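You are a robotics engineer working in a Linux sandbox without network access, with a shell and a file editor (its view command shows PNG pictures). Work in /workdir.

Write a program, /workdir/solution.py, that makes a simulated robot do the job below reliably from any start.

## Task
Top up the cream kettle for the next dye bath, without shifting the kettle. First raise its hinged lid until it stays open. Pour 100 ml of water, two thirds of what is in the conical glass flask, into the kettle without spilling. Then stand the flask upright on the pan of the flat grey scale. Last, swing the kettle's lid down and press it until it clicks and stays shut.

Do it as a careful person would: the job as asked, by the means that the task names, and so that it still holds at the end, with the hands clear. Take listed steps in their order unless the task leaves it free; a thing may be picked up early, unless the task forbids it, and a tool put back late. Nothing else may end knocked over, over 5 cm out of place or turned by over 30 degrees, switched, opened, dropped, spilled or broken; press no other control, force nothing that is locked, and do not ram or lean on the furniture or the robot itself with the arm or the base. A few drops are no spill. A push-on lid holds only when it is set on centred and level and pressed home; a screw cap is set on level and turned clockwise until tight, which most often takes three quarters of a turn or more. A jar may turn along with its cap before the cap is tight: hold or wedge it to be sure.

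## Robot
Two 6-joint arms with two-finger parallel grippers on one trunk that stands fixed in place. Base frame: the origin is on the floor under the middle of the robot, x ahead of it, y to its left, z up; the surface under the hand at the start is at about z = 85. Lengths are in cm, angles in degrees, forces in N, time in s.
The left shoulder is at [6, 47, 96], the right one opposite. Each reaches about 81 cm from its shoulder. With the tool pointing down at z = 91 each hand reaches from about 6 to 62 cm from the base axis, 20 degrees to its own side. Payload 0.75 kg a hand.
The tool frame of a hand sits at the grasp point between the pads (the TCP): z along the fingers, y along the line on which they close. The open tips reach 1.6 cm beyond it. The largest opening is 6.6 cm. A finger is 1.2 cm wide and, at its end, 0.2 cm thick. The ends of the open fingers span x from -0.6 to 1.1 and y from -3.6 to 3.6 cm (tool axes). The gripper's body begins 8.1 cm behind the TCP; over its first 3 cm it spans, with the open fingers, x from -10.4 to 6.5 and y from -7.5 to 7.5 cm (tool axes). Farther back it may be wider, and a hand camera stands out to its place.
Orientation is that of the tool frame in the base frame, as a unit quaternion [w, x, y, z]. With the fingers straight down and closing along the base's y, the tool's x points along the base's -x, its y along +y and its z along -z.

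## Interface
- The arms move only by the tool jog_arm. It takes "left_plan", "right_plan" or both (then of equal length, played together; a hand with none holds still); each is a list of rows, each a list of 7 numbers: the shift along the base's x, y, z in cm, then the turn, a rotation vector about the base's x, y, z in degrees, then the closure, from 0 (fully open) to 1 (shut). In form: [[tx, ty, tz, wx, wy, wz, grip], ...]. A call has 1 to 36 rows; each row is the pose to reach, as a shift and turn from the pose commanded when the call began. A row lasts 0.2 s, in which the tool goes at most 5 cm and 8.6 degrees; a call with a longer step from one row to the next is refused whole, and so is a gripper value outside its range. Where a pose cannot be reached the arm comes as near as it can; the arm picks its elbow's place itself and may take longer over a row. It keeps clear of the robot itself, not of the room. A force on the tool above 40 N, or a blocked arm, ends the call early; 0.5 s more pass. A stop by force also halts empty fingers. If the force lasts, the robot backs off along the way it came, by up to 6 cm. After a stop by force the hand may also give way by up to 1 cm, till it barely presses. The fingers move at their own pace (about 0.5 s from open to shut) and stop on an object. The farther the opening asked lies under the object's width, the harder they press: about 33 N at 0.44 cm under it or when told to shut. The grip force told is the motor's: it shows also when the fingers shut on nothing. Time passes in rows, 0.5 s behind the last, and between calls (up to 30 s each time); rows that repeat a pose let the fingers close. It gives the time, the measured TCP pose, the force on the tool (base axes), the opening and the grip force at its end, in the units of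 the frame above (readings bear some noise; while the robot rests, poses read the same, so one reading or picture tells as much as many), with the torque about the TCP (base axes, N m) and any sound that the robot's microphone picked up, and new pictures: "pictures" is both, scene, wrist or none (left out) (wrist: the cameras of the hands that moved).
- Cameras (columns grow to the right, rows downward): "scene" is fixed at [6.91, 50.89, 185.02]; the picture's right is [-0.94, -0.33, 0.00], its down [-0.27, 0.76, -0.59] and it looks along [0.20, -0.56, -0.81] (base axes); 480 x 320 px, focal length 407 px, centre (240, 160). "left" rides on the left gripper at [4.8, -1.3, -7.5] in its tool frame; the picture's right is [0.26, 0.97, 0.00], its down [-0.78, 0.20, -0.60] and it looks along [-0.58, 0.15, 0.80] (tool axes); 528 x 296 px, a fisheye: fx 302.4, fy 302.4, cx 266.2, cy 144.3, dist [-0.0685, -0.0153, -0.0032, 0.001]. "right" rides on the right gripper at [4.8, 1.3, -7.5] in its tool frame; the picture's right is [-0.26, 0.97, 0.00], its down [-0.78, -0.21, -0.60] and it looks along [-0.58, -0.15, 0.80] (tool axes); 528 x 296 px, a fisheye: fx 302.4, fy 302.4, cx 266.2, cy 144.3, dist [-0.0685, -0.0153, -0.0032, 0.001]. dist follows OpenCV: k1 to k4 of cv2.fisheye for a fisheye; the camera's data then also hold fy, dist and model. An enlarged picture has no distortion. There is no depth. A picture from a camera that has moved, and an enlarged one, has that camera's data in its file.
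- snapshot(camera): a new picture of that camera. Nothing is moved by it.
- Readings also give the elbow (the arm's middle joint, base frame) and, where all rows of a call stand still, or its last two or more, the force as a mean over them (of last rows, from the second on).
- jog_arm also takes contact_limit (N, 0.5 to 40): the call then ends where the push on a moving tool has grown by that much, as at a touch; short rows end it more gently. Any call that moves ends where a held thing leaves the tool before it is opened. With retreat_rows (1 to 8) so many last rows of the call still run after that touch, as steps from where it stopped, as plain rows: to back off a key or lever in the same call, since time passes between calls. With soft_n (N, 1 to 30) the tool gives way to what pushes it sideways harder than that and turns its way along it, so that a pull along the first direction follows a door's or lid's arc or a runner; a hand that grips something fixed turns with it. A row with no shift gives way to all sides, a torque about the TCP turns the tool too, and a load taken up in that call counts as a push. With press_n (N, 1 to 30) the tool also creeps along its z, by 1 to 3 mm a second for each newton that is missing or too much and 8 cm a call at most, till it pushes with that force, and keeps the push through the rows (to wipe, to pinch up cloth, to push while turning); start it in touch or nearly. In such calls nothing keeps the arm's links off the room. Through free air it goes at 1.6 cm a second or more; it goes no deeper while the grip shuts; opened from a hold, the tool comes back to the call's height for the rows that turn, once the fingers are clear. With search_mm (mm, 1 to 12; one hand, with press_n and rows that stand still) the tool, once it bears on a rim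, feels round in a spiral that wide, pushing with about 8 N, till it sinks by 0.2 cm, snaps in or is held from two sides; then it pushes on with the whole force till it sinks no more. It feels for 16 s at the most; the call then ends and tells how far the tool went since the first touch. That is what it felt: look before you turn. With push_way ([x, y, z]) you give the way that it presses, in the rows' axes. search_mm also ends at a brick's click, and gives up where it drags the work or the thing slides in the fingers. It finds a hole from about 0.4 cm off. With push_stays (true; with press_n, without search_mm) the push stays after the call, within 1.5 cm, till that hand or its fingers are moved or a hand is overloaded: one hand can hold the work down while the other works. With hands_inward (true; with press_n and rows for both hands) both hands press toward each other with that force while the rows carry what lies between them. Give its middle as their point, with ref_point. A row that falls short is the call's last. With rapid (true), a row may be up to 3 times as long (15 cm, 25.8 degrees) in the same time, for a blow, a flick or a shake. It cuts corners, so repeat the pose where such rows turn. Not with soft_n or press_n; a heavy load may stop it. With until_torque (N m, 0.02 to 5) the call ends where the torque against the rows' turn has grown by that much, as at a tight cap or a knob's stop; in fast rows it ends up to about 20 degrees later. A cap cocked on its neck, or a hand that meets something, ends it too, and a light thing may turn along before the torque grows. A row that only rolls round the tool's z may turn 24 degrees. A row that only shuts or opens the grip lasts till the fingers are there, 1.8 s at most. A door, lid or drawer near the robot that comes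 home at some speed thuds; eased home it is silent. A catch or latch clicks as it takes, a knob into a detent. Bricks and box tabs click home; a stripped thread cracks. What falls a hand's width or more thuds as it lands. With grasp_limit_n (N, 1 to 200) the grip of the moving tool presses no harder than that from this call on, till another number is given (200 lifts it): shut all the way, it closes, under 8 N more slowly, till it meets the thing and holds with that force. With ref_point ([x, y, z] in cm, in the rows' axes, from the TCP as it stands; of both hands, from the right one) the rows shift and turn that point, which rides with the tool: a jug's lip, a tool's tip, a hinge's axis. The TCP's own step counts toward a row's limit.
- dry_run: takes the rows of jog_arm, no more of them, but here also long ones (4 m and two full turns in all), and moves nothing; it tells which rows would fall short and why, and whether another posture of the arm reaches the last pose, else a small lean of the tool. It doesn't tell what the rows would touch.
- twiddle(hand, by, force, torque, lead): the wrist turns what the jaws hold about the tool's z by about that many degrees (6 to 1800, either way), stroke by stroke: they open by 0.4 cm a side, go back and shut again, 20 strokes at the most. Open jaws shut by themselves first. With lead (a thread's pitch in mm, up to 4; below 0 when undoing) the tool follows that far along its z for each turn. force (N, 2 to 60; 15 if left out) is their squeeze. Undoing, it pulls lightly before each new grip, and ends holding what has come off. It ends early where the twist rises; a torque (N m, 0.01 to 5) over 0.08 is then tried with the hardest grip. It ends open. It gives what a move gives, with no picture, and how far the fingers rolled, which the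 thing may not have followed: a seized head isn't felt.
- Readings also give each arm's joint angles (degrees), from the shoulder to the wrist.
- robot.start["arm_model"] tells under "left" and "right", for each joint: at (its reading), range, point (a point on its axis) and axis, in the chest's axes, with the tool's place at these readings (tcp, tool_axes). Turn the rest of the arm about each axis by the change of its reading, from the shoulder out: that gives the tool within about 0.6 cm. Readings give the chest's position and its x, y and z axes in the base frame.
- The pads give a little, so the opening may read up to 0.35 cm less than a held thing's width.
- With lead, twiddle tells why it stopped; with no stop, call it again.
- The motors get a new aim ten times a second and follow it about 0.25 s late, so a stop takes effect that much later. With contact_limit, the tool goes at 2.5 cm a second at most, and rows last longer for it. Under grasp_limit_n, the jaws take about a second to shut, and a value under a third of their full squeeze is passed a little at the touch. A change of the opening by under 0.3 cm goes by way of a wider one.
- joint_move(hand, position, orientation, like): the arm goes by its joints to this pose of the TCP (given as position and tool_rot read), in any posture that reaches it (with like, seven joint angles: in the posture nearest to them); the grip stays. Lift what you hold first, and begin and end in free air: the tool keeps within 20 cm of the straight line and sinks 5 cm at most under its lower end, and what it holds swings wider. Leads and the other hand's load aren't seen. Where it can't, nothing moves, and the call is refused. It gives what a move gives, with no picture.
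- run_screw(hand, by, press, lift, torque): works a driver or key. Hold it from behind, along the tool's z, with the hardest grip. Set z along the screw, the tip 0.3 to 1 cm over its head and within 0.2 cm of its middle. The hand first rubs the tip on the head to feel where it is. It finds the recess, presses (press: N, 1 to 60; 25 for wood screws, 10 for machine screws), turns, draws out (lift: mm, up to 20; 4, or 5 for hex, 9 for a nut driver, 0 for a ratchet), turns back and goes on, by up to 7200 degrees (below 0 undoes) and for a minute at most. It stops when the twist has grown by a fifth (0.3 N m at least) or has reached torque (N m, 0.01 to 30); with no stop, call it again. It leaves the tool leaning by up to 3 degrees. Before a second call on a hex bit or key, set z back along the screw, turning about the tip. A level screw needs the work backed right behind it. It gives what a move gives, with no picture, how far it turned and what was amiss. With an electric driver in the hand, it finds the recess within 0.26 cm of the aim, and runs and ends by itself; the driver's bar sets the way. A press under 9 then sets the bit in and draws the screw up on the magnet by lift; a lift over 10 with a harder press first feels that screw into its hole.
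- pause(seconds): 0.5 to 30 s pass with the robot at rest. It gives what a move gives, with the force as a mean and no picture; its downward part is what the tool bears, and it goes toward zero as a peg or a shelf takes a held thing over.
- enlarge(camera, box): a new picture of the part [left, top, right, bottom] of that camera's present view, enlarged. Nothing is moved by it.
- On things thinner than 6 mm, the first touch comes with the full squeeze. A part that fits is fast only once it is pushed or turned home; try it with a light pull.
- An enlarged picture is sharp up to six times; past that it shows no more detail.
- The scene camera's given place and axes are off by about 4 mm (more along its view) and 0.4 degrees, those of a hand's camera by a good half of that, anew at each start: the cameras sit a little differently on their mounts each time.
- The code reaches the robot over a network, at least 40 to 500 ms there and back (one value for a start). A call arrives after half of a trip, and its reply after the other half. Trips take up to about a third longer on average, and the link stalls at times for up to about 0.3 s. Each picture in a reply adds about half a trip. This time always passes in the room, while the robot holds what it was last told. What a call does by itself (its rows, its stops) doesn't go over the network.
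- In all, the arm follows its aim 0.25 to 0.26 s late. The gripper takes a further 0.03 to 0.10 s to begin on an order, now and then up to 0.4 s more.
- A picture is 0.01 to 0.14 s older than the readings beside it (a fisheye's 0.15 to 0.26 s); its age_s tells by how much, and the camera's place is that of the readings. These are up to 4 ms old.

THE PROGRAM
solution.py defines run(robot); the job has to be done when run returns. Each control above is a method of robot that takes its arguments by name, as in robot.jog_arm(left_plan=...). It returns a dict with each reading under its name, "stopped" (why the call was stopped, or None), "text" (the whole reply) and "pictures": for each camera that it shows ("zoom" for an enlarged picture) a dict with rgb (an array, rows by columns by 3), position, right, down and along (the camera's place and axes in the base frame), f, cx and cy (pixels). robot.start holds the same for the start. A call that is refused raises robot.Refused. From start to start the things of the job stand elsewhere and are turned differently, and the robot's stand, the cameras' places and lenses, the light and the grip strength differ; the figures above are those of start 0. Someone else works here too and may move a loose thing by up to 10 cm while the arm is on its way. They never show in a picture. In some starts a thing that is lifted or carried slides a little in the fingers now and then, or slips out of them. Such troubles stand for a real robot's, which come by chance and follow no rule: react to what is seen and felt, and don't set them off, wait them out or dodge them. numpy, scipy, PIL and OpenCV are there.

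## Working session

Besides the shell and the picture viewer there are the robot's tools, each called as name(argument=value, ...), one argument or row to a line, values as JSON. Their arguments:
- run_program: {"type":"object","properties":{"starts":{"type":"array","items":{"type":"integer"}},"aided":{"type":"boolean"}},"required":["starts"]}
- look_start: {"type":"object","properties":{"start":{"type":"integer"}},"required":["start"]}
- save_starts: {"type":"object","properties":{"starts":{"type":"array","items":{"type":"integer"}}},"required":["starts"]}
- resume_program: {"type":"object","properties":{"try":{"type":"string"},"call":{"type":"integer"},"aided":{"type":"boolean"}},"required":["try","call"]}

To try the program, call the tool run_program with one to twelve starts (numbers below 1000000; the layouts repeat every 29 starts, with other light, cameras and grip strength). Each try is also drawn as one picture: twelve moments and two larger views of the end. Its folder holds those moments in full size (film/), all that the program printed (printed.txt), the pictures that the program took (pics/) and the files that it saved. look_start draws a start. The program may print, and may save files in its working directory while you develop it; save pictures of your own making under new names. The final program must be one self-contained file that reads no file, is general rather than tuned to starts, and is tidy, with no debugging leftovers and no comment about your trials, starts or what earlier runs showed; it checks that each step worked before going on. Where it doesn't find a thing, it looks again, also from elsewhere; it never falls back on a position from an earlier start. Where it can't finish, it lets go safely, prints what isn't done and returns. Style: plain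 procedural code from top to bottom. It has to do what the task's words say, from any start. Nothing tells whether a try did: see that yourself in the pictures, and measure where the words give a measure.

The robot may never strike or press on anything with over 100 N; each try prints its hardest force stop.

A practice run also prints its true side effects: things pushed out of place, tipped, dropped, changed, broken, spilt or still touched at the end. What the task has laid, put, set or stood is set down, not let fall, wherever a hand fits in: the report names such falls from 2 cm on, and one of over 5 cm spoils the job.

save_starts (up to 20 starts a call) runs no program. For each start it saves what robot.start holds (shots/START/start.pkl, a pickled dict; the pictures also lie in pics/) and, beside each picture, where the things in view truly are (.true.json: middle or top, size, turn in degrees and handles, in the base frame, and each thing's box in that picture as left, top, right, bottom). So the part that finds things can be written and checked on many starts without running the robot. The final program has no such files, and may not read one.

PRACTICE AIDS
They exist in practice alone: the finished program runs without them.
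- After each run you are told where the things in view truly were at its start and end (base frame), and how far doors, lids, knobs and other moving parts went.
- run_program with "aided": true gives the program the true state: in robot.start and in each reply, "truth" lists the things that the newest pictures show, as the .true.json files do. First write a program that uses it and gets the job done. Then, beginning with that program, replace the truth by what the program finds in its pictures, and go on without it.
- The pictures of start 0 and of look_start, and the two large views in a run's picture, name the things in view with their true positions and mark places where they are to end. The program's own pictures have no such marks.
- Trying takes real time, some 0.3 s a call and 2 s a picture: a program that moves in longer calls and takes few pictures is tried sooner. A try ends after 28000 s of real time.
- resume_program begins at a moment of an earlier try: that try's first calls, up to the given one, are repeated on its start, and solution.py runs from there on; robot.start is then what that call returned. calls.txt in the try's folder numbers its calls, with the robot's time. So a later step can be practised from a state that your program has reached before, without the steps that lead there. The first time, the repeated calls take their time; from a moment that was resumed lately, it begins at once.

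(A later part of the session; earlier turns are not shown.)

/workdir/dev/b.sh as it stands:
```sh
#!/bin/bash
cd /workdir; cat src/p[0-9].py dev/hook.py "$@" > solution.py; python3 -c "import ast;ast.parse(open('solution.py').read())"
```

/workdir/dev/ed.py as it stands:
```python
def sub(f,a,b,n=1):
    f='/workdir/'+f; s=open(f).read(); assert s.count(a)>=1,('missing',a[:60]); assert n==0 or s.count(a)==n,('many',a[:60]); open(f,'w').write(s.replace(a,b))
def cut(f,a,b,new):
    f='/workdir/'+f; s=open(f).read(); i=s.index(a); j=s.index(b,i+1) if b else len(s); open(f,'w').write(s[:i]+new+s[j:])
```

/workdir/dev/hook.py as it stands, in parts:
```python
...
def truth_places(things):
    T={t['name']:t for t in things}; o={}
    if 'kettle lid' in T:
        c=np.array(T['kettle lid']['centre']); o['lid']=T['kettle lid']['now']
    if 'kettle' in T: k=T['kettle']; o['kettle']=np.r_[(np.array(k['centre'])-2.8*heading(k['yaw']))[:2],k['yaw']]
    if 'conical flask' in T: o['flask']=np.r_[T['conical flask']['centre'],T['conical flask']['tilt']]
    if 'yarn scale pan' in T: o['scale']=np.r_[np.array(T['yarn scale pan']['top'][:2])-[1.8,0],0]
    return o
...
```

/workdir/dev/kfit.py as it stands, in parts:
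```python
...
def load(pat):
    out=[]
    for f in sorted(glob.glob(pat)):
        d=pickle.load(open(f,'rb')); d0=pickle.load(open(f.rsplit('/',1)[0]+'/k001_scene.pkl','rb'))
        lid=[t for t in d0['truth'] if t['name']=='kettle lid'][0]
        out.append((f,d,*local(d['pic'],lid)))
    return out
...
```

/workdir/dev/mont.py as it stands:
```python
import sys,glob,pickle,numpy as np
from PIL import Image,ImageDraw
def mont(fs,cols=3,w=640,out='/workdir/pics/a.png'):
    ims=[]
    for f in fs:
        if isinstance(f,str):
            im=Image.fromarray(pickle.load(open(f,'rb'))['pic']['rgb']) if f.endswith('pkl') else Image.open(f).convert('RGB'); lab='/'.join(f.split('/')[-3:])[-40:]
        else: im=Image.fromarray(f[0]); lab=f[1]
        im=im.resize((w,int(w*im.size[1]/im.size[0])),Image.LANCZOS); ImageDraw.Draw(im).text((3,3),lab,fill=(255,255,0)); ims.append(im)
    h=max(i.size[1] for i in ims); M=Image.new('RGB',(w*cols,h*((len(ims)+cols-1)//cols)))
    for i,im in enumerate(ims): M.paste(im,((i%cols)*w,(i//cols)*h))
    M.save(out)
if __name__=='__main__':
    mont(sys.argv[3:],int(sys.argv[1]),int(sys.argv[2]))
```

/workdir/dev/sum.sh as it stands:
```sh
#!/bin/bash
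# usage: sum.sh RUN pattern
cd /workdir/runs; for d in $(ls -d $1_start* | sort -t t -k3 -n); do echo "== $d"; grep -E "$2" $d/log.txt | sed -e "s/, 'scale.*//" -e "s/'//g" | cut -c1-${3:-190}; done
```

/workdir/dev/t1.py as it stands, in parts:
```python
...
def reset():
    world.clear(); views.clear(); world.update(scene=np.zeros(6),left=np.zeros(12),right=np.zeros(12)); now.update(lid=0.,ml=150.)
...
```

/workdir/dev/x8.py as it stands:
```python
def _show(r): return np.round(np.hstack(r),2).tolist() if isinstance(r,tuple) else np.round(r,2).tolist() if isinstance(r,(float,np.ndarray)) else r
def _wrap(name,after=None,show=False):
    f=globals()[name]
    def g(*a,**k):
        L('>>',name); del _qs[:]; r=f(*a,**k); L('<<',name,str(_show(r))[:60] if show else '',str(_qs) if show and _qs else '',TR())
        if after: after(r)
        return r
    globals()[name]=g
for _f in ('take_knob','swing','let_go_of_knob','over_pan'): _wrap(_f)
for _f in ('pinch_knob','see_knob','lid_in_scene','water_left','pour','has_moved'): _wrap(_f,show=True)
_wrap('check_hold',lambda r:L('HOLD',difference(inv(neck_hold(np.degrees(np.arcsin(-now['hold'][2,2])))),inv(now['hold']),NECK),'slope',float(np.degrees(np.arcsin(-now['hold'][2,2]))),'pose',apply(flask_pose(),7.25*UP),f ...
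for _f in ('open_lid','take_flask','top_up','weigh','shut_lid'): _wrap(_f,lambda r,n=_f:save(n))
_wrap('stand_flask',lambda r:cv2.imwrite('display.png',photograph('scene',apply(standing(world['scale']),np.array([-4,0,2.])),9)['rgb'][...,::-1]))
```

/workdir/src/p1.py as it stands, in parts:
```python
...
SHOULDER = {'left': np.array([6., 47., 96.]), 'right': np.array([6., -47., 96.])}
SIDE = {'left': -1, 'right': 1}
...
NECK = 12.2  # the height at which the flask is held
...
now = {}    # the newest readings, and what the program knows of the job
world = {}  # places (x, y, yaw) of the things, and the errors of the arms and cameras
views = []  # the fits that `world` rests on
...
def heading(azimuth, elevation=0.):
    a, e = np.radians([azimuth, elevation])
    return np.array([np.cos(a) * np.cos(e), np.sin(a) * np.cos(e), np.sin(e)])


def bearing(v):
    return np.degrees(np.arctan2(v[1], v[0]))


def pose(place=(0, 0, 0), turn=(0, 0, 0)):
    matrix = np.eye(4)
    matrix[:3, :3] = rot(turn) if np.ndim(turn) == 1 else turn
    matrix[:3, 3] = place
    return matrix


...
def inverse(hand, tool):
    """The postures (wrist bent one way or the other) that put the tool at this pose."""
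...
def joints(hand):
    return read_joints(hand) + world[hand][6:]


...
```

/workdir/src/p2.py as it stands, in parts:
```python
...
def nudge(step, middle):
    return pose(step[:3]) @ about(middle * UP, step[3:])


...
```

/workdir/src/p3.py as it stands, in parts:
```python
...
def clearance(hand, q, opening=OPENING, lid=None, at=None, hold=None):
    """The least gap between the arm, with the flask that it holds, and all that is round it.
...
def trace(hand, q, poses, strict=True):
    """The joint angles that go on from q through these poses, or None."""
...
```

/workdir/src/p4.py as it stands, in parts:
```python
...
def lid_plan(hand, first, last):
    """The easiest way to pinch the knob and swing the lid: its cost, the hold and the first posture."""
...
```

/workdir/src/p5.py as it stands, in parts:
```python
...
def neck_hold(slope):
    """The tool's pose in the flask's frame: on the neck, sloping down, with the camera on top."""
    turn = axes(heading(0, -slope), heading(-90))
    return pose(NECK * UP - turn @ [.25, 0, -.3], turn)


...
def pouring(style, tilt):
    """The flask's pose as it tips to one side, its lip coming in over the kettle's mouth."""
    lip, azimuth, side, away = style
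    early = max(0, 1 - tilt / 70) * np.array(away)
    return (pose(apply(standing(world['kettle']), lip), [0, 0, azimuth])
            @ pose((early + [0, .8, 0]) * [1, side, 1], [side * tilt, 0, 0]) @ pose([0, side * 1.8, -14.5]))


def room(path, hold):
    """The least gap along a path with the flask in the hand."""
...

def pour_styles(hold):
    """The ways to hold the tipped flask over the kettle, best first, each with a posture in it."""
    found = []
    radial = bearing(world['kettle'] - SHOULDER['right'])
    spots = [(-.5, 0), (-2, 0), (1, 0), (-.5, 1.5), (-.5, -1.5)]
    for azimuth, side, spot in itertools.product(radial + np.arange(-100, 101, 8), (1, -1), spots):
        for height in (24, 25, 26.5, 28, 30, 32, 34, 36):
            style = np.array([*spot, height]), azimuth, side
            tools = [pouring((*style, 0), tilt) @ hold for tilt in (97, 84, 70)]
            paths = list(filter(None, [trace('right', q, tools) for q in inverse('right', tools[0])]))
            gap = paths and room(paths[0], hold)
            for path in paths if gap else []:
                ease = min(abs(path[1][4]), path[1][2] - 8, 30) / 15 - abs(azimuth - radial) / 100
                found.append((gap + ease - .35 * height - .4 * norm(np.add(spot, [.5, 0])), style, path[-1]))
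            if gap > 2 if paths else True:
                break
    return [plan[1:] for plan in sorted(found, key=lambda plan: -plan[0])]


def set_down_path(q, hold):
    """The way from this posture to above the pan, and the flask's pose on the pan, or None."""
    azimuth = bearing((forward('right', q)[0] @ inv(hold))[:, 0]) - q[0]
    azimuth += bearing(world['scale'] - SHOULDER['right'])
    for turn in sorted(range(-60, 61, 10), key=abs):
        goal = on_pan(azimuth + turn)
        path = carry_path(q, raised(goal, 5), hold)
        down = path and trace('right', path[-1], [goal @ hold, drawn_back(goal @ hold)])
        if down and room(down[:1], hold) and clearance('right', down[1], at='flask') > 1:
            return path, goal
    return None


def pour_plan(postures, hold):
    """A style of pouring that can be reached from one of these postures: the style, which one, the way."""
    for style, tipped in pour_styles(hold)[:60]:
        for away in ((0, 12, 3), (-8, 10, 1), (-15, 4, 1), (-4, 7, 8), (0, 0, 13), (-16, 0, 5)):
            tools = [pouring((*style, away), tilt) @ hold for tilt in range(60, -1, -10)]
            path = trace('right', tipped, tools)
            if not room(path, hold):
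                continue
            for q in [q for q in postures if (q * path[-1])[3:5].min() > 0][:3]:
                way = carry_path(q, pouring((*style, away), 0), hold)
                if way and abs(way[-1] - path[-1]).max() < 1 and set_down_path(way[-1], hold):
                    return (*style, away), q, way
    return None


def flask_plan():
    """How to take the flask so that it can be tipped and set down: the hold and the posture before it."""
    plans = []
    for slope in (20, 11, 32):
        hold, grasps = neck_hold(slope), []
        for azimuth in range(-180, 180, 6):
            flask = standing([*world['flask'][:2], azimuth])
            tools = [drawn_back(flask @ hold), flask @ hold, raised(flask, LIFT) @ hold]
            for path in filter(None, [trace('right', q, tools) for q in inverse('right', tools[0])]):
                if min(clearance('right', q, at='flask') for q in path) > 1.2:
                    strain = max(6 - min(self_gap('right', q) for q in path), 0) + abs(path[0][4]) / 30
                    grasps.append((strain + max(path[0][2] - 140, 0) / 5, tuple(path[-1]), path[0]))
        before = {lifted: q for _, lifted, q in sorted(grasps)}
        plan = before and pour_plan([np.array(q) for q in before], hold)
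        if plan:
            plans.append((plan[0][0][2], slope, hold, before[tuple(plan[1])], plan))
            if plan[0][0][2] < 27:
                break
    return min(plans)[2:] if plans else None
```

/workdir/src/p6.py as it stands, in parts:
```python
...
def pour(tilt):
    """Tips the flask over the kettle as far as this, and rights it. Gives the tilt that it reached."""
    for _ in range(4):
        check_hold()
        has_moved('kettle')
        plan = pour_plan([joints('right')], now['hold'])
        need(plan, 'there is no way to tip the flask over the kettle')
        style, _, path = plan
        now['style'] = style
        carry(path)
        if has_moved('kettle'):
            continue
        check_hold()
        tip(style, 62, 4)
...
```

```bash
cd /workdir && dev/sum.sh 024 '<< (water_left|pour |check_hold)|HOLD' 175 | sed -e 's/{lid.*flask:/T/' ; python3 dev/mont.py 3 420 runs/024_start*/display.png
```

```text
== 024_start0
[98.1] << check_hold None [0.57, 0.56, 0.43, 0.28, 0.33, 0.4, 0.58, 0.41, 0.34, 0.31, 0.56, 0.41, 0.47, 0.32, 0.31] T [32.3, -34.
[98.1] HOLD [0.07, 0.0, 0.11, 0.0, 0.0, 0.0] slope 20.03 pose [32.17, -34.5, 99.32] 0.33
[106.1] << check_hold None [0.67, 0.65, 0.47, 0.34, 0.34, 0.53, 0.7, 0.45, 0.43, 0.36, 0.64, 0.39, 0.48, 0.37, 0.37] T [47.7, 0.0
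[106.1] HOLD [0.13, 0.0, 0.1, 0.0, 0.0, 0.0] slope 20.09 pose [47.79, 0.06, 105.31] 0.62
[110.8] << check_hold None [0.57, 0.54, 0.53, 0.43, 0.3, 0.45, 0.57, 0.51, 0.38, 0.4, 0.58, 0.39, 0.52, 0.53, 0.35] T [47.4, 14.0
[110.8] HOLD [0.06, 0.0, 0.2, 0.0, 0.0, 0.0] slope 20.24 pose [47.39, 14.13, 109.85] 61.85
[132.2] << pour 92.47 [0.57, 0.54, 0.53, 0.43, 0.3, 0.45, 0.57, 0.51, 0.38, 0.4, 0.58, 0.39, 0.52, 0.53, 0.35] T [47.9, 0.5, 105.
[132.2] << check_hold None [0.66, 0.62, 0.45, 0.31, 0.35, 0.51, 0.67, 0.47, 0.36, 0.38, 0.65, 0.44, 0.49, 0.51, 0.34] T [47.9, 0.
[132.2] HOLD [-0.05, 0.0, 0.31, 0.0, 0.0, 0.0] slope 20.72 pose [47.96, 0.55, 105.72] 1.26
[142.1] << water_left 53.0  T [45.7, -10.2, 99.3, 2.0]
[142.1] << check_hold None [0.7, 0.51, 0.51, 0.54, 0.36, 0.53, 0.68, 0.52, 0.47, 0.41, 0.65, 0.47, 0.62, 0.54, 0.35] T [45.7, -10
[142.1] HOLD [0.08, 0.0, 0.22, 0.0, 0.0, 0.0] slope 21.68 pose [45.73, -10.01, 99.3] 1.78
== 024_start1
[107.6] << check_hold None [0.54, 0.44, 0.44, 0.34, 0.22, 0.44, 0.55, 0.33, 0.23, 0.18, 0.53, 0.39, 0.46, 0.35, 0.22] T [32.0, -39.
[107.6] HOLD [-0.09, 0.0, 0.13, 0.0, 0.0, 0.0] slope 21.31 pose [32.52, -38.79, 99.16] 1.46
[115.7] << check_hold None [0.41, 0.4, 0.31, 0.26, 0.24, 0.32, 0.49, 0.32, 0.26, 0.23, 0.37, 0.31, 0.42, 0.41, 0.3] T [25.8, -5.8, 
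[115.7] HOLD [-0.09, 0.0, 0.13, 0.0, 0.0, 0.0] slope 20.1 pose [26.14, -4.93, 107.52] 1.83
[120.4] << check_hold None [0.41, 0.21, 0.31, 0.07, 0.07, 0.25, 0.35, 0.26, 0.13, 0.11, 0.27, 0.16, 0.3, 0.4, 0.09] T [24.4, 9.3, 1
[120.4] HOLD [-0.14, -0.0, 0.11, 0.0, 0.0, 0.0] slope 19.88 pose [24.61, 10.1, 108.62] 60.83
[140.6] << pour 92.36 [0.41, 0.21, 0.31, 0.07, 0.07, 0.25, 0.35, 0.26, 0.13, 0.11, 0.27, 0.16, 0.3, 0.4, 0.09] T [26.0, -5.5, 107.8
[140.6] << check_hold None [0.41, 0.36, 0.43, 0.22, 0.24, 0.42, 0.5, 0.3, 0.25, 0.25, 0.45, 0.27, 0.38, 0.45, 0.24] T [26.0, -5.5, 
[140.6] HOLD [-0.27, 0.0, 0.28, 0.0, 0.0, 0.0] slope 20.8 pose [26.17, -4.73, 108.01] 0.98
[151.8] << water_left 70.0  T [45.6, -20.0, 98.6, 1.0]
[151.8] << check_hold None [0.51, 0.3, 0.34, 0.29, 0.31, 0.37, 0.32, 0.33, 0.31, 0.35, 0.45, 0.27, 0.48, 0.36, 0.36] T [45.6, -20.0
[151.8] HOLD [-0.09, 0.0, 0.16, 0.0, 0.0, 0.0] slope 21.63 pose [46.03, -18.79, 98.56] 0.83
[158.6] << check_hold None [0.47, 0.4, 0.34, 0.32, 0.25, 0.29, 0.47, 0.26, 0.28, 0.27, 0.33, 0.21, 0.37, 0.34, 0.29] T [25.8, -5.8,
[158.6] HOLD [-0.19, 0.0, 0.39, 0.0, 0.0, 0.0] slope 20.79 pose [26.08, -5.0, 108.16] 1.13
[163.4] << check_hold None [0.39, 0.18, 0.26, 0.13, 0.14, 0.24, 0.37, 0.26, 0.12, 0.17, 0.23, 0.16, 0.29, 0.33, 0.13] T [24.4, 9.3,
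[163.4] HOLD [-0.14, 0.0, 0.22, 0.0, 0.0, 0.0] slope 20.14 pose [24.61, 10.07, 108.43] 60.08
[186.0] << pour 95.29 [0.39, 0.18, 0.26, 0.13, 0.14, 0.24, 0.37, 0.26, 0.12, 0.17, 0.23, 0.16, 0.29, 0.33, 0.13] T [25.7, -5.6, 107
[186.0] << check_hold None [0.45, 0.42, 0.37, 0.23, 0.3, 0.36, 0.45, 0.22, 0.27, 0.25, 0.44, 0.19, 0.34, 0.4, 0.29] T [25.7, -5.6, 
[186.0] HOLD [-0.2, 0.0, 0.27, 0.0, 0.0, 0.0] slope 20.66 pose [25.99, -4.78, 107.74] 0.58
[197.2] << water_left 46.0  T [45.6, -19.9, 98.7, 1.0]
[197.2] << check_hold None [0.49, 0.35, 0.42, 0.34, 0.36, 0.4, 0.31, 0.31, 0.32, 0.34, 0.42, 0.24, 0.46, 0.4, 0.33] T [45.6, -19.9,
[197.2] HOLD [-0.13, 0.0, 0.25, 0.0, 0.0, 0.0] slope 21.28 pose [46.05, -18.75, 98.71] 0.76
== 024_start2
== 024_start3
[121.8] << check_hold None [0.48, 0.51, 0.39, 0.38, 0.37, 0.33, 0.5, 0.35, 0.35, 0.38, 0.5, 0.36, 0.51, 0.41, 0.43] T [28.9, -34.9
[121.8] HOLD [0.27, -0.0, -0.06, 0.0, 0.0, 0.0] slope 18.49 pose [29.35, -35.09, 99.19] 1.87
[129.0] << check_hold None [0.65, 0.51, 0.59, 0.36, 0.37, 0.5, 0.68, 0.34, 0.33, 0.37, 0.64, 0.45, 0.52, 0.57, 0.34] T [45.2, -1.3
[129.0] HOLD [0.29, -0.0, -0.06, 0.0, 0.0, 0.0] slope 18.89 pose [45.58, -1.22, 107.1] 0.55
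[134.1] << check_hold None [0.48, 0.37, 0.41, 0.37, 0.4, 0.32, 0.5, 0.4, 0.28, 0.25, 0.47, 0.3, 0.48, 0.41, 0.39] T [42.2, 3.2, 11
[134.1] HOLD [0.32, -0.0, -0.02, 0.0, 0.0, 0.0] slope 18.83 pose [42.55, 3.21, 110.23] 61.92
[155.3] << pour 92.19 [0.48, 0.37, 0.41, 0.37, 0.4, 0.32, 0.5, 0.4, 0.28, 0.25, 0.47, 0.3, 0.48, 0.41, 0.39] T [45.3, -1.3, 107.0,
[155.3] << check_hold None [0.6, 0.47, 0.41, 0.4, 0.38, 0.45, 0.64, 0.44, 0.37, 0.36, 0.53, 0.43, 0.46, 0.54, 0.32] T [45.3, -1.3,
[155.3] HOLD [0.22, -0.0, 0.06, 0.0, 0.0, 0.0] slope 18.84 pose [45.66, -1.23, 107.15] 0.72
[167.8] << water_left 55.0  T [45.7, -15.0, 99.0, 1.0]
[167.8] << check_hold None [0.63, 0.55, 0.53, 0.45, 0.41, 0.49, 0.63, 0.42, 0.43, 0.38, 0.63, 0.39, 0.6, 0.53, 0.25] T [45.7, -15.
[167.8] HOLD [0.25, 0.0, 0.11, 0.0, 0.0, 0.0] slope 21.07 pose [46.28, -14.95, 99.13] 2.78
[174.7] << check_hold None [0.62, 0.49, 0.39, 0.41, 0.37, 0.48, 0.65, 0.43, 0.34, 0.34, 0.62, 0.44, 0.45, 0.4, 0.41] T [45.1, -1.7
[174.7] HOLD [0.36, 0.0, 0.03, 0.0, 0.0, 0.0] slope 20.64 pose [45.6, -1.51, 107.01] 1.13
[179.9] << check_hold None [0.53, 0.41, 0.45, 0.39, 0.33, 0.41, 0.53, 0.39, 0.33, 0.3, 0.38, 0.33, 0.42, 0.41, 0.31] T [42.2, 3.0,
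[179.9] HOLD [0.2, -0.0, 0.15, 0.0, 0.0, 0.0] slope 19.18 pose [42.43, 3.11, 109.97] 61.41
[202.6] << pour 93.52 [0.53, 0.41, 0.45, 0.39, 0.33, 0.41, 0.53, 0.39, 0.33, 0.3, 0.38, 0.33, 0.42, 0.41, 0.31] T [45.4, -1.5, 106
[202.6] << check_hold None [0.63, 0.43, 0.55, 0.32, 0.33, 0.63, 0.55, 0.45, 0.28, 0.34, 0.58, 0.37, 0.45, 0.5, 0.38] T [45.3, -1.5
[202.6] HOLD [0.07, -0.0, 0.18, 0.0, 0.0, 0.0] slope 19.11 pose [45.61, -1.52, 107.08] 0.83
[215.3] << water_left 47.0  T [45.7, -15.0, 98.8, 0.0]
[215.3] << check_hold None [0.63, 0.61, 0.46, 0.46, 0.37, 0.4, 0.62, 0.43, 0.43, 0.43, 0.65, 0.42, 0.62, 0.46, 0.46] T [45.7, -15.
[215.3] HOLD [0.24, 0.0, 0.19, 0.0, 0.0, 0.0] slope 20.67 pose [46.23, -14.87, 98.94] 1.68
== 024_start4
[125.5] << check_hold None [0.57, 0.53, 0.34, 0.31, 0.34, 0.39, 0.54, 0.33, 0.29, 0.32, 0.52, 0.28, 0.57, 0.43, 0.3] T [40.1, -38.4
[125.5] HOLD [-0.04, -0.0, 0.05, 0.0, 0.0, 0.0] slope 19.84 pose [40.26, -38.15, 99.49] 0.31
[133.5] << check_hold None [0.54, 0.5, 0.4, 0.24, 0.34, 0.34, 0.54, 0.34, 0.31, 0.33, 0.51, 0.28, 0.47, 0.49, 0.28] T [21.5, -12.5,
[133.5] HOLD [-0.08, 0.0, 0.2, 0.0, 0.0, 0.0] slope 20.18 pose [21.62, -12.37, 109.24] 0.64
[138.6] << check_hold None [0.42, 0.36, 0.29, 0.18, 0.17, 0.42, 0.41, 0.2, 0.17, 0.17, 0.42, 0.18, 0.27, 0.35, 0.17] T [19.0, 2.7, 
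[138.6] HOLD [-0.1, 0.0, 0.18, 0.0, 0.0, 0.0] slope 20.28 pose [19.3, 2.84, 109.66] 60.51
[159.8] << pour 92.17 [0.42, 0.36, 0.29, 0.18, 0.17, 0.42, 0.41, 0.2, 0.17, 0.17, 0.42, 0.18, 0.27, 0.35, 0.17] T [21.4, -12.4, 109
[159.8] << check_hold None [0.48, 0.28, 0.47, 0.35, 0.33, 0.46, 0.48, 0.34, 0.32, 0.34, 0.37, 0.23, 0.38, 0.52, 0.32] T [21.4, -12.
[159.8] HOLD [-0.14, 0.0, 0.14, 0.0, 0.0, 0.0] slope 20.06 pose [21.53, -12.28, 109.06] 0.51
[173.1] << water_left 55.0  T [45.9, -19.7, 99.1, 1.0]
[173.1] << check_hold None [0.58, 0.43, 0.45, 0.38, 0.34, 0.4, 0.59, 0.35, 0.37, 0.37, 0.58, 0.36, 0.51, 0.44, 0.34] T [45.9, -19.7
[173.1] HOLD [0.1, 0.0, 0.11, 0.0, 0.0, 0.0] slope 21.34 pose [46.14, -19.37, 99.08] 2.19
[183.3] << check_hold None [0.4, 0.24, 0.47, 0.44, 0.37, 0.51, 0.35, 0.34, 0.3, 0.34, 0.28, 0.19, 0.45, 0.55, 0.44] T [21.0, -13.3,
[183.3] HOLD [0.61, 0.0, -0.95, 0.0, 0.0, 0.0] slope 18.61 pose [21.27, -12.59, 108.27] 2.8
[188.3] << check_hold None [0.35, 0.32, 0.15, 0.15, 0.14, 0.3, 0.38, 0.14, 0.13, 0.16, 0.33, 0.26, 0.33, 0.19, 0.14] T [21.8, 1.5, 
[188.3] HOLD [0.49, 0.0, -0.67, 0.0, 0.0, 0.0] slope 17.7 pose [21.54, 2.18, 110.17] 60.28
[209.6] << pour 92.77 [0.35, 0.32, 0.15, 0.15, 0.14, 0.3, 0.38, 0.14, 0.13, 0.16, 0.33, 0.26, 0.33, 0.19, 0.14] T [20.5, -13.2, 109
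[209.6] << check_hold None [0.51, 0.45, 0.5, 0.29, 0.3, 0.52, 0.46, 0.36, 0.32, 0.34, 0.42, 0.34, 0.55, 0.4, 0.3] T [20.5, -13.3, 1
[209.6] HOLD [0.83, 0.0, -1.01, 0.0, 0.0, 0.0] slope 15.62 pose [20.75, -12.59, 108.63] 3.25
[225.6] << water_left 51.0  T [45.6, -20.6, 99.6, 4.0]
[225.6] << check_hold None [0.51, 0.46, 0.46, 0.32, 0.3, 0.51, 0.46, 0.36, 0.33, 0.29, 0.47, 0.4, 0.42, 0.36, 0.29] T [45.6, -20.7,
[225.6] HOLD [0.59, 0.0, -0.85, 0.0, 0.0, 0.0] slope 17.16 pose [46.02, -20.15, 98.67] 1.1
== 024_start5
[93.3] << check_hold None [0.61, 0.31, 0.47, 0.32, 0.3, 0.41, 0.62, 0.37, 0.35, 0.24, 0.5, 0.43, 0.41, 0.47, 0.23] T [30.1, -36.5,
[93.3] HOLD [-0.2, 0.0, 0.19, 0.0, 0.0, 0.0] slope 20.13 pose [30.5, -36.67, 99.29] 0.26
[100.6] << check_hold None [0.48, 0.36, 0.38, 0.37, 0.3, 0.34, 0.48, 0.38, 0.28, 0.25, 0.41, 0.27, 0.43, 0.47, 0.32] T [23.9, -5.4
[100.6] HOLD [-0.18, 0.0, 0.24, 0.0, 0.0, 0.0] slope 20.46 pose [24.45, -5.41, 109.32] 1.14
[105.2] << check_hold None [0.32, 0.35, 0.3, 0.2, 0.2, 0.4, 0.36, 0.24, 0.18, 0.16, 0.31, 0.21, 0.3, 0.31, 0.17] T [20.7, 9.6, 110
[105.2] HOLD [-0.17, 0.0, 0.04, 0.0, 0.0, 0.0] slope 19.88 pose [21.2, 9.61, 110.5] 62.29
[124.3] << pour 92.4 [0.32, 0.35, 0.3, 0.2, 0.2, 0.4, 0.36, 0.24, 0.18, 0.16, 0.31, 0.21, 0.3, 0.31, 0.17] T [23.8, -5.2, 109.4, 1
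[124.3] << check_hold None [0.44, 0.35, 0.46, 0.3, 0.31, 0.32, 0.44, 0.38, 0.29, 0.28, 0.37, 0.25, 0.48, 0.46, 0.23] T [23.8, -5.3
[124.3] HOLD [-0.26, 0.0, 0.16, 0.0, 0.0, 0.0] slope 20.56 pose [24.36, -5.26, 109.29] 0.68
[134.2] << water_left 52.0  T [46.0, -14.8, 99.5, 1.0]
[134.2] << check_hold None [0.61, 0.47, 0.42, 0.4, 0.34, 0.4, 0.59, 0.4, 0.34, 0.38, 0.57, 0.42, 0.51, 0.39, 0.38] T [46.0, -14.8,
[134.2] HOLD [-0.09, 0.0, 0.21, 0.0, 0.0, 0.0] slope 21.8 pose [46.61, -14.78, 99.34] 1.96
```

View /workdir/pics/a.png

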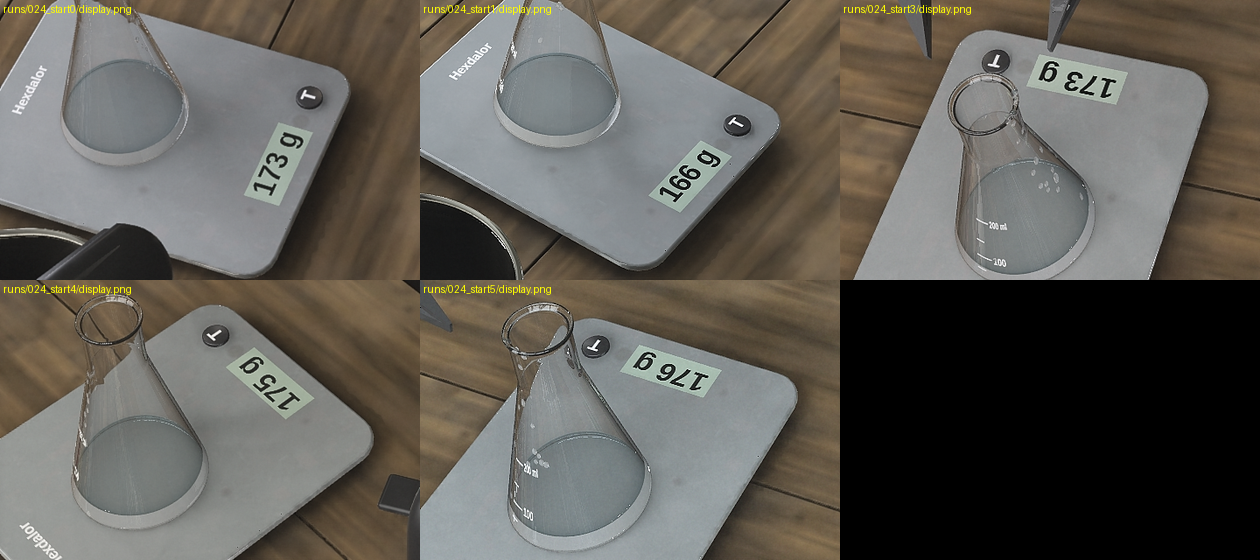

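```bash
cd /workdir/dev && cat > t15.py <<'E'
from t1 import *
import glob
exec(''.join(open(f).read() for f in sorted(glob.glob('/workdir/src/p[3-7].py'))))
def loads(f):
    w,v,n=pickle.load(open('/workdir/runs/'+f,'rb')); world.clear(); world.update(w); views[:]=v; now.update(n)
if __name__=='__main__':
    loads('024_start2/state_open_lid.pkl'); print({k:v.round(1).tolist() for k,v in world.items()},now['lid'])
    for slope in (20,11,32,0,45):
        S=pour_styles(neck_hold(slope)); print(slope,len(S),[(s[0].tolist(),round(s[1]),s[2],q.round().astype(int).tolist()) for s,q in S[:4]])
    t=time.time(); P=flask_plan(); print(P is not None,time.time()-t)
E
python3 t15.py; grep remember ../runs/024_start2/log.txt | tail -3 | cut -c1-200
```

```text
{'scene': [0.1, 0.1, -0.1, 0.1, -0.1, -0.0], 'left': [0.0, 0.0, 0.0, 0.0, 0.0, 0.0, 0.0, 0.0, 0.0, 0.0, 0.0, 0.0], 'right': [-0.1, -0.0, 0.1, 0.1, -0.1, -0.0, -0.7, 0.3, -0.8, 2.4, 0.6, 0.3], 'kettle': [47.6, 15.1, -65.3], 'flask': [36.9, -31.9, -2.1], 'scale': [49.2, -14.9, -0.1]} 82.0
20 0 []
11 0 []
32 0 []
0 5 [([-0.5, -1.5, 25.0], 36, 1, [68, 65, 21, -84, 32, -27]), ([-0.5, -1.5, 28.0], 44, 1, [65, 58, 28, -81, 22, -29]), ([-0.5, -1.5, 30.0], 44, 1, [65, 59, 23, -70, 23, -41]), ([-0.5, -1.5, 30.0], 44, 1, [65, 59, 23, 110, -23, 139])]
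45 0 []
False 0.7382349967956543
[33.8]  remember kettle [47.56, 15.09, -65.32] right [-0.11, -0.01, 0.12, 0.06, -0.08, -0.0, -0.68, 0.26, -0.82, 2.37, 0.58, 0.28] misfit [3.9, 1.1, 2.3, 2.0, 2.3, 3.2, 2.1, 1.7] [47.4, 14.3, -65.0]
[78.1]  remember scale [49.45, -14.87, -0.32] right [-0.18, -0.08, 0.25, 0.07, -0.11, 0.0, -0.82, 0.42, -1.12, 2.3, 0.65, 0.23] misfit [3.7, 1.0, 2.7, 1.8, 2.5, 3.5, 2.1, 1.1, 2.2] [49.0, -15.0, 0.0]
[82.7]  remember scale [49.45, -14.77, -0.36] right [-0.21, -0.06, 0.3, 0.05, -0.23, 0.0, -0.78, 0.39, -1.1, 2.22, 0.69, 0.26] misfit [4.2, 0.9, 2.2, 2.0, 2.9, 3.2, 2.0, 1.5, 2.4, 1.6] [49.0, -15.0, 0
```

```bash
cd /workdir/dev && cat > t16.py <<'E'
from t15 import *
loads('024_start2/state_open_lid.pkl'); world['kettle']=world['kettle']+[.3,.3,0]
radial = bearing(world['kettle'] - SHOULDER['right']); print(radial)
R=[]
for slope in (6,11,20):
  hold=neck_hold(slope)
  for az,side,spot,spin,height in itertools.product(range(-56,57,4),(1,-1),[(-.5,0),(1,0),(-.5,-1.5),(-.5,-2.5),(1,-2),(1,2),(-.5,2.5),(2,0)],(0,12,-12),(23,24,25,27,30,32,34,36)):
    style=np.array([*spot,height]),radial+az,side,0
    tools=[pouring(style,t)@pose(turn=[0,0,spin*side])@hold for t in (97,84,70)]
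    for q in inverse('right',tools[0])[:1]:
        p=trace('right',q,tools,strict=False)
        if not p: continue
        p=np.array(p)
        if p[:,2].min()<15 or abs(p[:,4]).min()<9: continue
        g=min(clearance('right',x,3.4,hold=hold) for x in p)
        if g>1: R.append((slope,az,side,spot,spin,height,round(g,1),int(p[:,2].min()),int(abs(p[:,4]).min())))
R.sort(key=lambda r:-min(r[7]-10,r[8]-5,r[6]*10))
print(len(R))
for sl in (6,11,20):
  for sp in (0,12,-12): print(*[r for r in R if r[0]==sl and r[4]==sp][:3],sep='\n')
E
time python3 t16.py
```

```text
56.140784579434296
302
(6, -20, 1, (-0.5, -2.5), 0, 25, np.float64(2.1), 30, 23)
(6, -24, 1, (1, -2), 0, 25, np.float64(1.6), 28, 27)
(6, -20, 1, (-0.5, -2.5), 0, 27, np.float64(2.0), 25, 23)
(6, -20, 1, (-0.5, -2.5), 12, 27, np.float64(1.6), 31, 23)
(6, -24, 1, (-0.5, -2.5), 12, 27, np.float64(2.1), 25, 26)
(6, -20, 1, (-0.5, -2.5), 12, 30, np.float64(2.0), 25, 20)
(6, -16, 1, (-0.5, -2.5), -12, 23, np.float64(1.5), 24, 20)
(6, 0, 1, (1, -2), -12, 30, np.float64(2.3), 24, 24)
(6, 4, 1, (1, -2), -12, 30, np.float64(2.2), 24, 24)
(11, -24, 1, (-0.5, -2.5), 0, 25, np.float64(1.7), 27, 22)
(11, -24, 1, (-0.5, -2.5), 0, 24, np.float64(1.4), 29, 22)
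(11, 4, 1, (1, -2), 0, 34, np.float64(2.5), 24, 19)
(11, -28, 1, (-0.5, -2.5), 12, 27, np.float64(1.7), 25, 24)
(11, -28, 1, (-0.5, -2.5), 12, 25, np.float64(1.4), 29, 25)
(11, -8, -1, (1, -2), 12, 36, np.float64(1.5), 24, 20)
(11, 0, 1, (1, -2), -12, 30, np.float64(2.0), 22, 26)
(11, 4, 1, (1, -2), -12, 27, np.float64(1.1), 31, 22)
(11, 4, 1, (1, -2), -12, 30, np.float64(1.9), 21, 29)
(20, -32, 1, (-0.5, -2.5), 0, 24, np.float64(1.3), 24, 21)
(20, -4, 1, (1, -2), 0, 32, np.float64(1.4), 23, 18)
(20, -32, 1, (-0.5, -2.5), 0, 25, np.float64(1.2), 21, 21)
(20, -36, 1, (-0.5, -2.5), 12, 25, np.float64(1.3), 28, 23)
(20, -36, 1, (-0.5, -2.5), 12, 27, np.float64(1.2), 25, 22)
(20, -40, 1, (-0.5, -2.5), 12, 25, np.float64(1.5), 21, 27)

real	0m17.100s
user	0m16.856s
sys	0m0.032s
```

```bash
cd /workdir/dev && python3 - <<'E'
from ed import *
cut('src/p5.py','def pour_styles(hold):','def set_down_path','''def pour_styles(hold, wide):
    """The ways to hold the tipped flask over the kettle, best first, each with a posture in it.

    The lip stays near the middle of the kettle's mouth, or with wide, goes out to half its radius.
    """
    found = []
    radial = bearing(world['kettle'] - SHOULDER['right'])
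    if wide:
        turns, spots = np.arange(-60, 61, 4), [2.6 * heading(a)[:2] for a in range(0, 360, 30)]
    else:
        turns, spots = np.arange(-100, 101, 8), [(0, 0), (-1.5, 0), (1.5, 0), (0, 1.5), (0, -1.5)]
    for turn, side, spot in itertools.product(turns, (1, -1), spots):
        for height in (24, 25, 26.5, 28, 30, 32, 34, 36):
            style = np.array([spot[0] - .5, spot[1], height]), radial + turn, side
            tools = [pouring((*style, 0), tilt) @ hold for tilt in (97, 84, 70)]
            paths = list(filter(None, [trace('right', q, tools) for q in inverse('right', tools[0])]))
            gap = paths and room(paths[0], hold)
            for path in paths if gap else []:
                ease = min(abs(path[1][4]), path[1][2] - 8, 30) / 15 - abs(turn) / 100
                found.append((gap + ease - .35 * height - .4 * norm(spot), style, path[-1]))
            if gap > 2 if paths else True:
                break
    return [plan[1:] for plan in sorted(found, key=lambda plan: -plan[0])]


''')
sub('src/p5.py','''def pour_plan(postures, hold):
    """A style of pouring that can be reached from one of these postures: the style, which one, the way."""
    for style, tipped in pour_styles(hold)[:60]:''','''def pour_plan(postures, hold, wide):
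    """A style of pouring that can be reached from one of these postures: the style, which one, the way."""
    for style, tipped in pour_styles(hold, wide)[:60]:''')
sub('src/p5.py','''    for slope in (20, 11, 32):
        hold, grasps''','''    for wide, slope in ((False, 20), (False, 11), (False, 32), (True, 11), (True, 20)):
        if wide and plans:
            break
        hold, grasps''')
sub('src/p5.py',"pour_plan([np.array(q) for q in before], hold)","pour_plan([np.array(q) for q in before], hold, wide)")
sub('src/p6.py',"plan = pour_plan([joints('right')], now['hold'])","plan = pour_plan([joints('right')], now['hold'], False) or pour_plan([joints('right')], now['hold'], True)")
E
cat > t17.py <<'E'
from t15 import *
part,seed=int(sys.argv[1]),int(sys.argv[2]); moved=float(sys.argv[3]); L=list(map(int,sys.argv[4:])) or range(29)
def pp(q,hold):
    p=pour_plan([q],hold,False)
    return (p,'') if p else (pour_plan([q],hold,True),'w')
for s in list(L)[part::2]:
  for rep in range(3):
    rng=np.random.default_rng([s,rep,seed]); t=time.time()
    reset(); world.update(truth_places(json.load(open(f'/workdir/shots/{s}/pics/000_scene.true.json'))['things']))
    sh=np.r_[rng.normal(0,.6,2),0]
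    for k in ('kettle','flask','scale'): world[k]=world[k]+sh+rng.normal(0,[.2,.2,1])
    for h in SIDE: world[h][6:]=rng.normal(0,[1,1,1,2.5,1.5,1.5])
    for _ in range(100):
        f=world['flask']+heading(rng.uniform(0,360))*rng.uniform(moved/2,moved)
        if not moved or f[0]>22 and (abs(f-world['scale'])[:2]>[15.5,13]).any(): world['flask']=f; break
    out=[]; 
    if not moved:
        for a,b in ((0,82),(82,0)):
            if min(lid_plan(h,a,b)[0] for h in SIDE)==np.inf: out.append(f'FAIL lid {a}')
    now['lid']=82.; P=flask_plan()
    if not P: print(s,rep,out,'FAIL flask',world['flask'].round(1),flush=True); continue
    hold,q0,(style,q,way)=P; out.append(f'slope {np.degrees(np.arcsin(-hold[2,2])):.0f} h{style[0][2]}'); del world['flask']
    for k in range(2):
        hold=inv(nudge(np.array([rng.normal(0,.3),0,-abs(rng.normal(0,.5)),0,rng.normal(0,3),0]),NECK))@P[0]
        p,w=pp(q,hold)
        if not p: out.append(f'FAIL pour{k}'); break
        out.append(f'{w}h{p[0][0][2]}'); d=set_down_path(p[2][-1],hold); q=d[0][-1]
    if 'FAIL' in str(out) or rep==0: print(s,rep,*out,f'{time.time()-t:.0f}s',flush=True)
E
(timeout 560 python3 t17.py 0 0 0 > /tmp/a0.txt 2>&1 &  timeout 560 python3 t17.py 1 0 0 > /tmp/a1.txt 2>&1; wait); sort -n /tmp/a0.txt /tmp/a1.txt
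```

```text
0 0 slope 20 h25.0 h25.0 h25.0 3s
1 0 slope 20 h26.5 h26.5 h26.5 5s
2 0 slope 11 h25.0 h25.0 h24.0 3s
3 0 slope 20 h26.5 h26.5 h26.5 3s
4 0 slope 20 h26.5 h26.5 h26.5 5s
5 0 slope 20 h26.5 h26.5 h26.5 4s
6 0 slope 20 h26.5 h26.5 h26.5 4s
7 0 slope 20 h26.5 h26.5 h26.5 3s
8 0 slope 20 h24.0 h24.0 h26.5 4s
9 0 slope 20 h25.0 h25.0 h25.0 3s
10 0 slope 20 h25.0 h25.0 h25.0 3s
11 0 slope 20 h26.5 h26.5 h26.5 5s
12 0 slope 11 h36.0 h36.0 h36.0 5s
13 0 slope 11 h36.0 h36.0 h36.0 4s
14 0 slope 20 h25.0 h25.0 h25.0 2s
15 0 slope 11 h26.5 h26.5 h26.5 4s
16 0 slope 11 h36.0 h36.0 h36.0 5s
17 0 slope 11 h25.0 h24.0 h32.0 4s
18 0 slope 20 h26.5 h26.5 h25.0 4s
19 0 slope 11 h34.0 h34.0 h34.0 5s
20 0 slope 11 h36.0 h36.0 h36.0 6s
21 0 slope 11 h30.0 h30.0 h30.0 4s
22 0 slope 20 h25.0 h25.0 h26.5 5s
23 0 slope 20 h25.0 h26.5 h26.5 5s
24 0 slope 20 h26.5 h25.0 h26.5 4s
25 0 slope 20 h26.5 h26.5 h26.5 4s
26 0 slope 20 h26.5 h28.0 h25.0 5s
27 0 slope 20 h26.5 h25.0 h28.0 4s
28 0 slope 20 h25.0 h25.0 h25.0 4s
```

```bash
cd /workdir/dev && (timeout 560 python3 t17.py 0 1 10 > /tmp/a0.txt 2>&1 &  timeout 560 python3 t17.py 1 1 10 > /tmp/a1.txt 2>&1; wait); sort -n /tmp/a0.txt /tmp/a1.txt | grep -E 'FAIL|Error'; cat /tmp/a0.txt /tmp/a1.txt | wc -l; ./b.sh dev/x8.py
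```

```text
29
```

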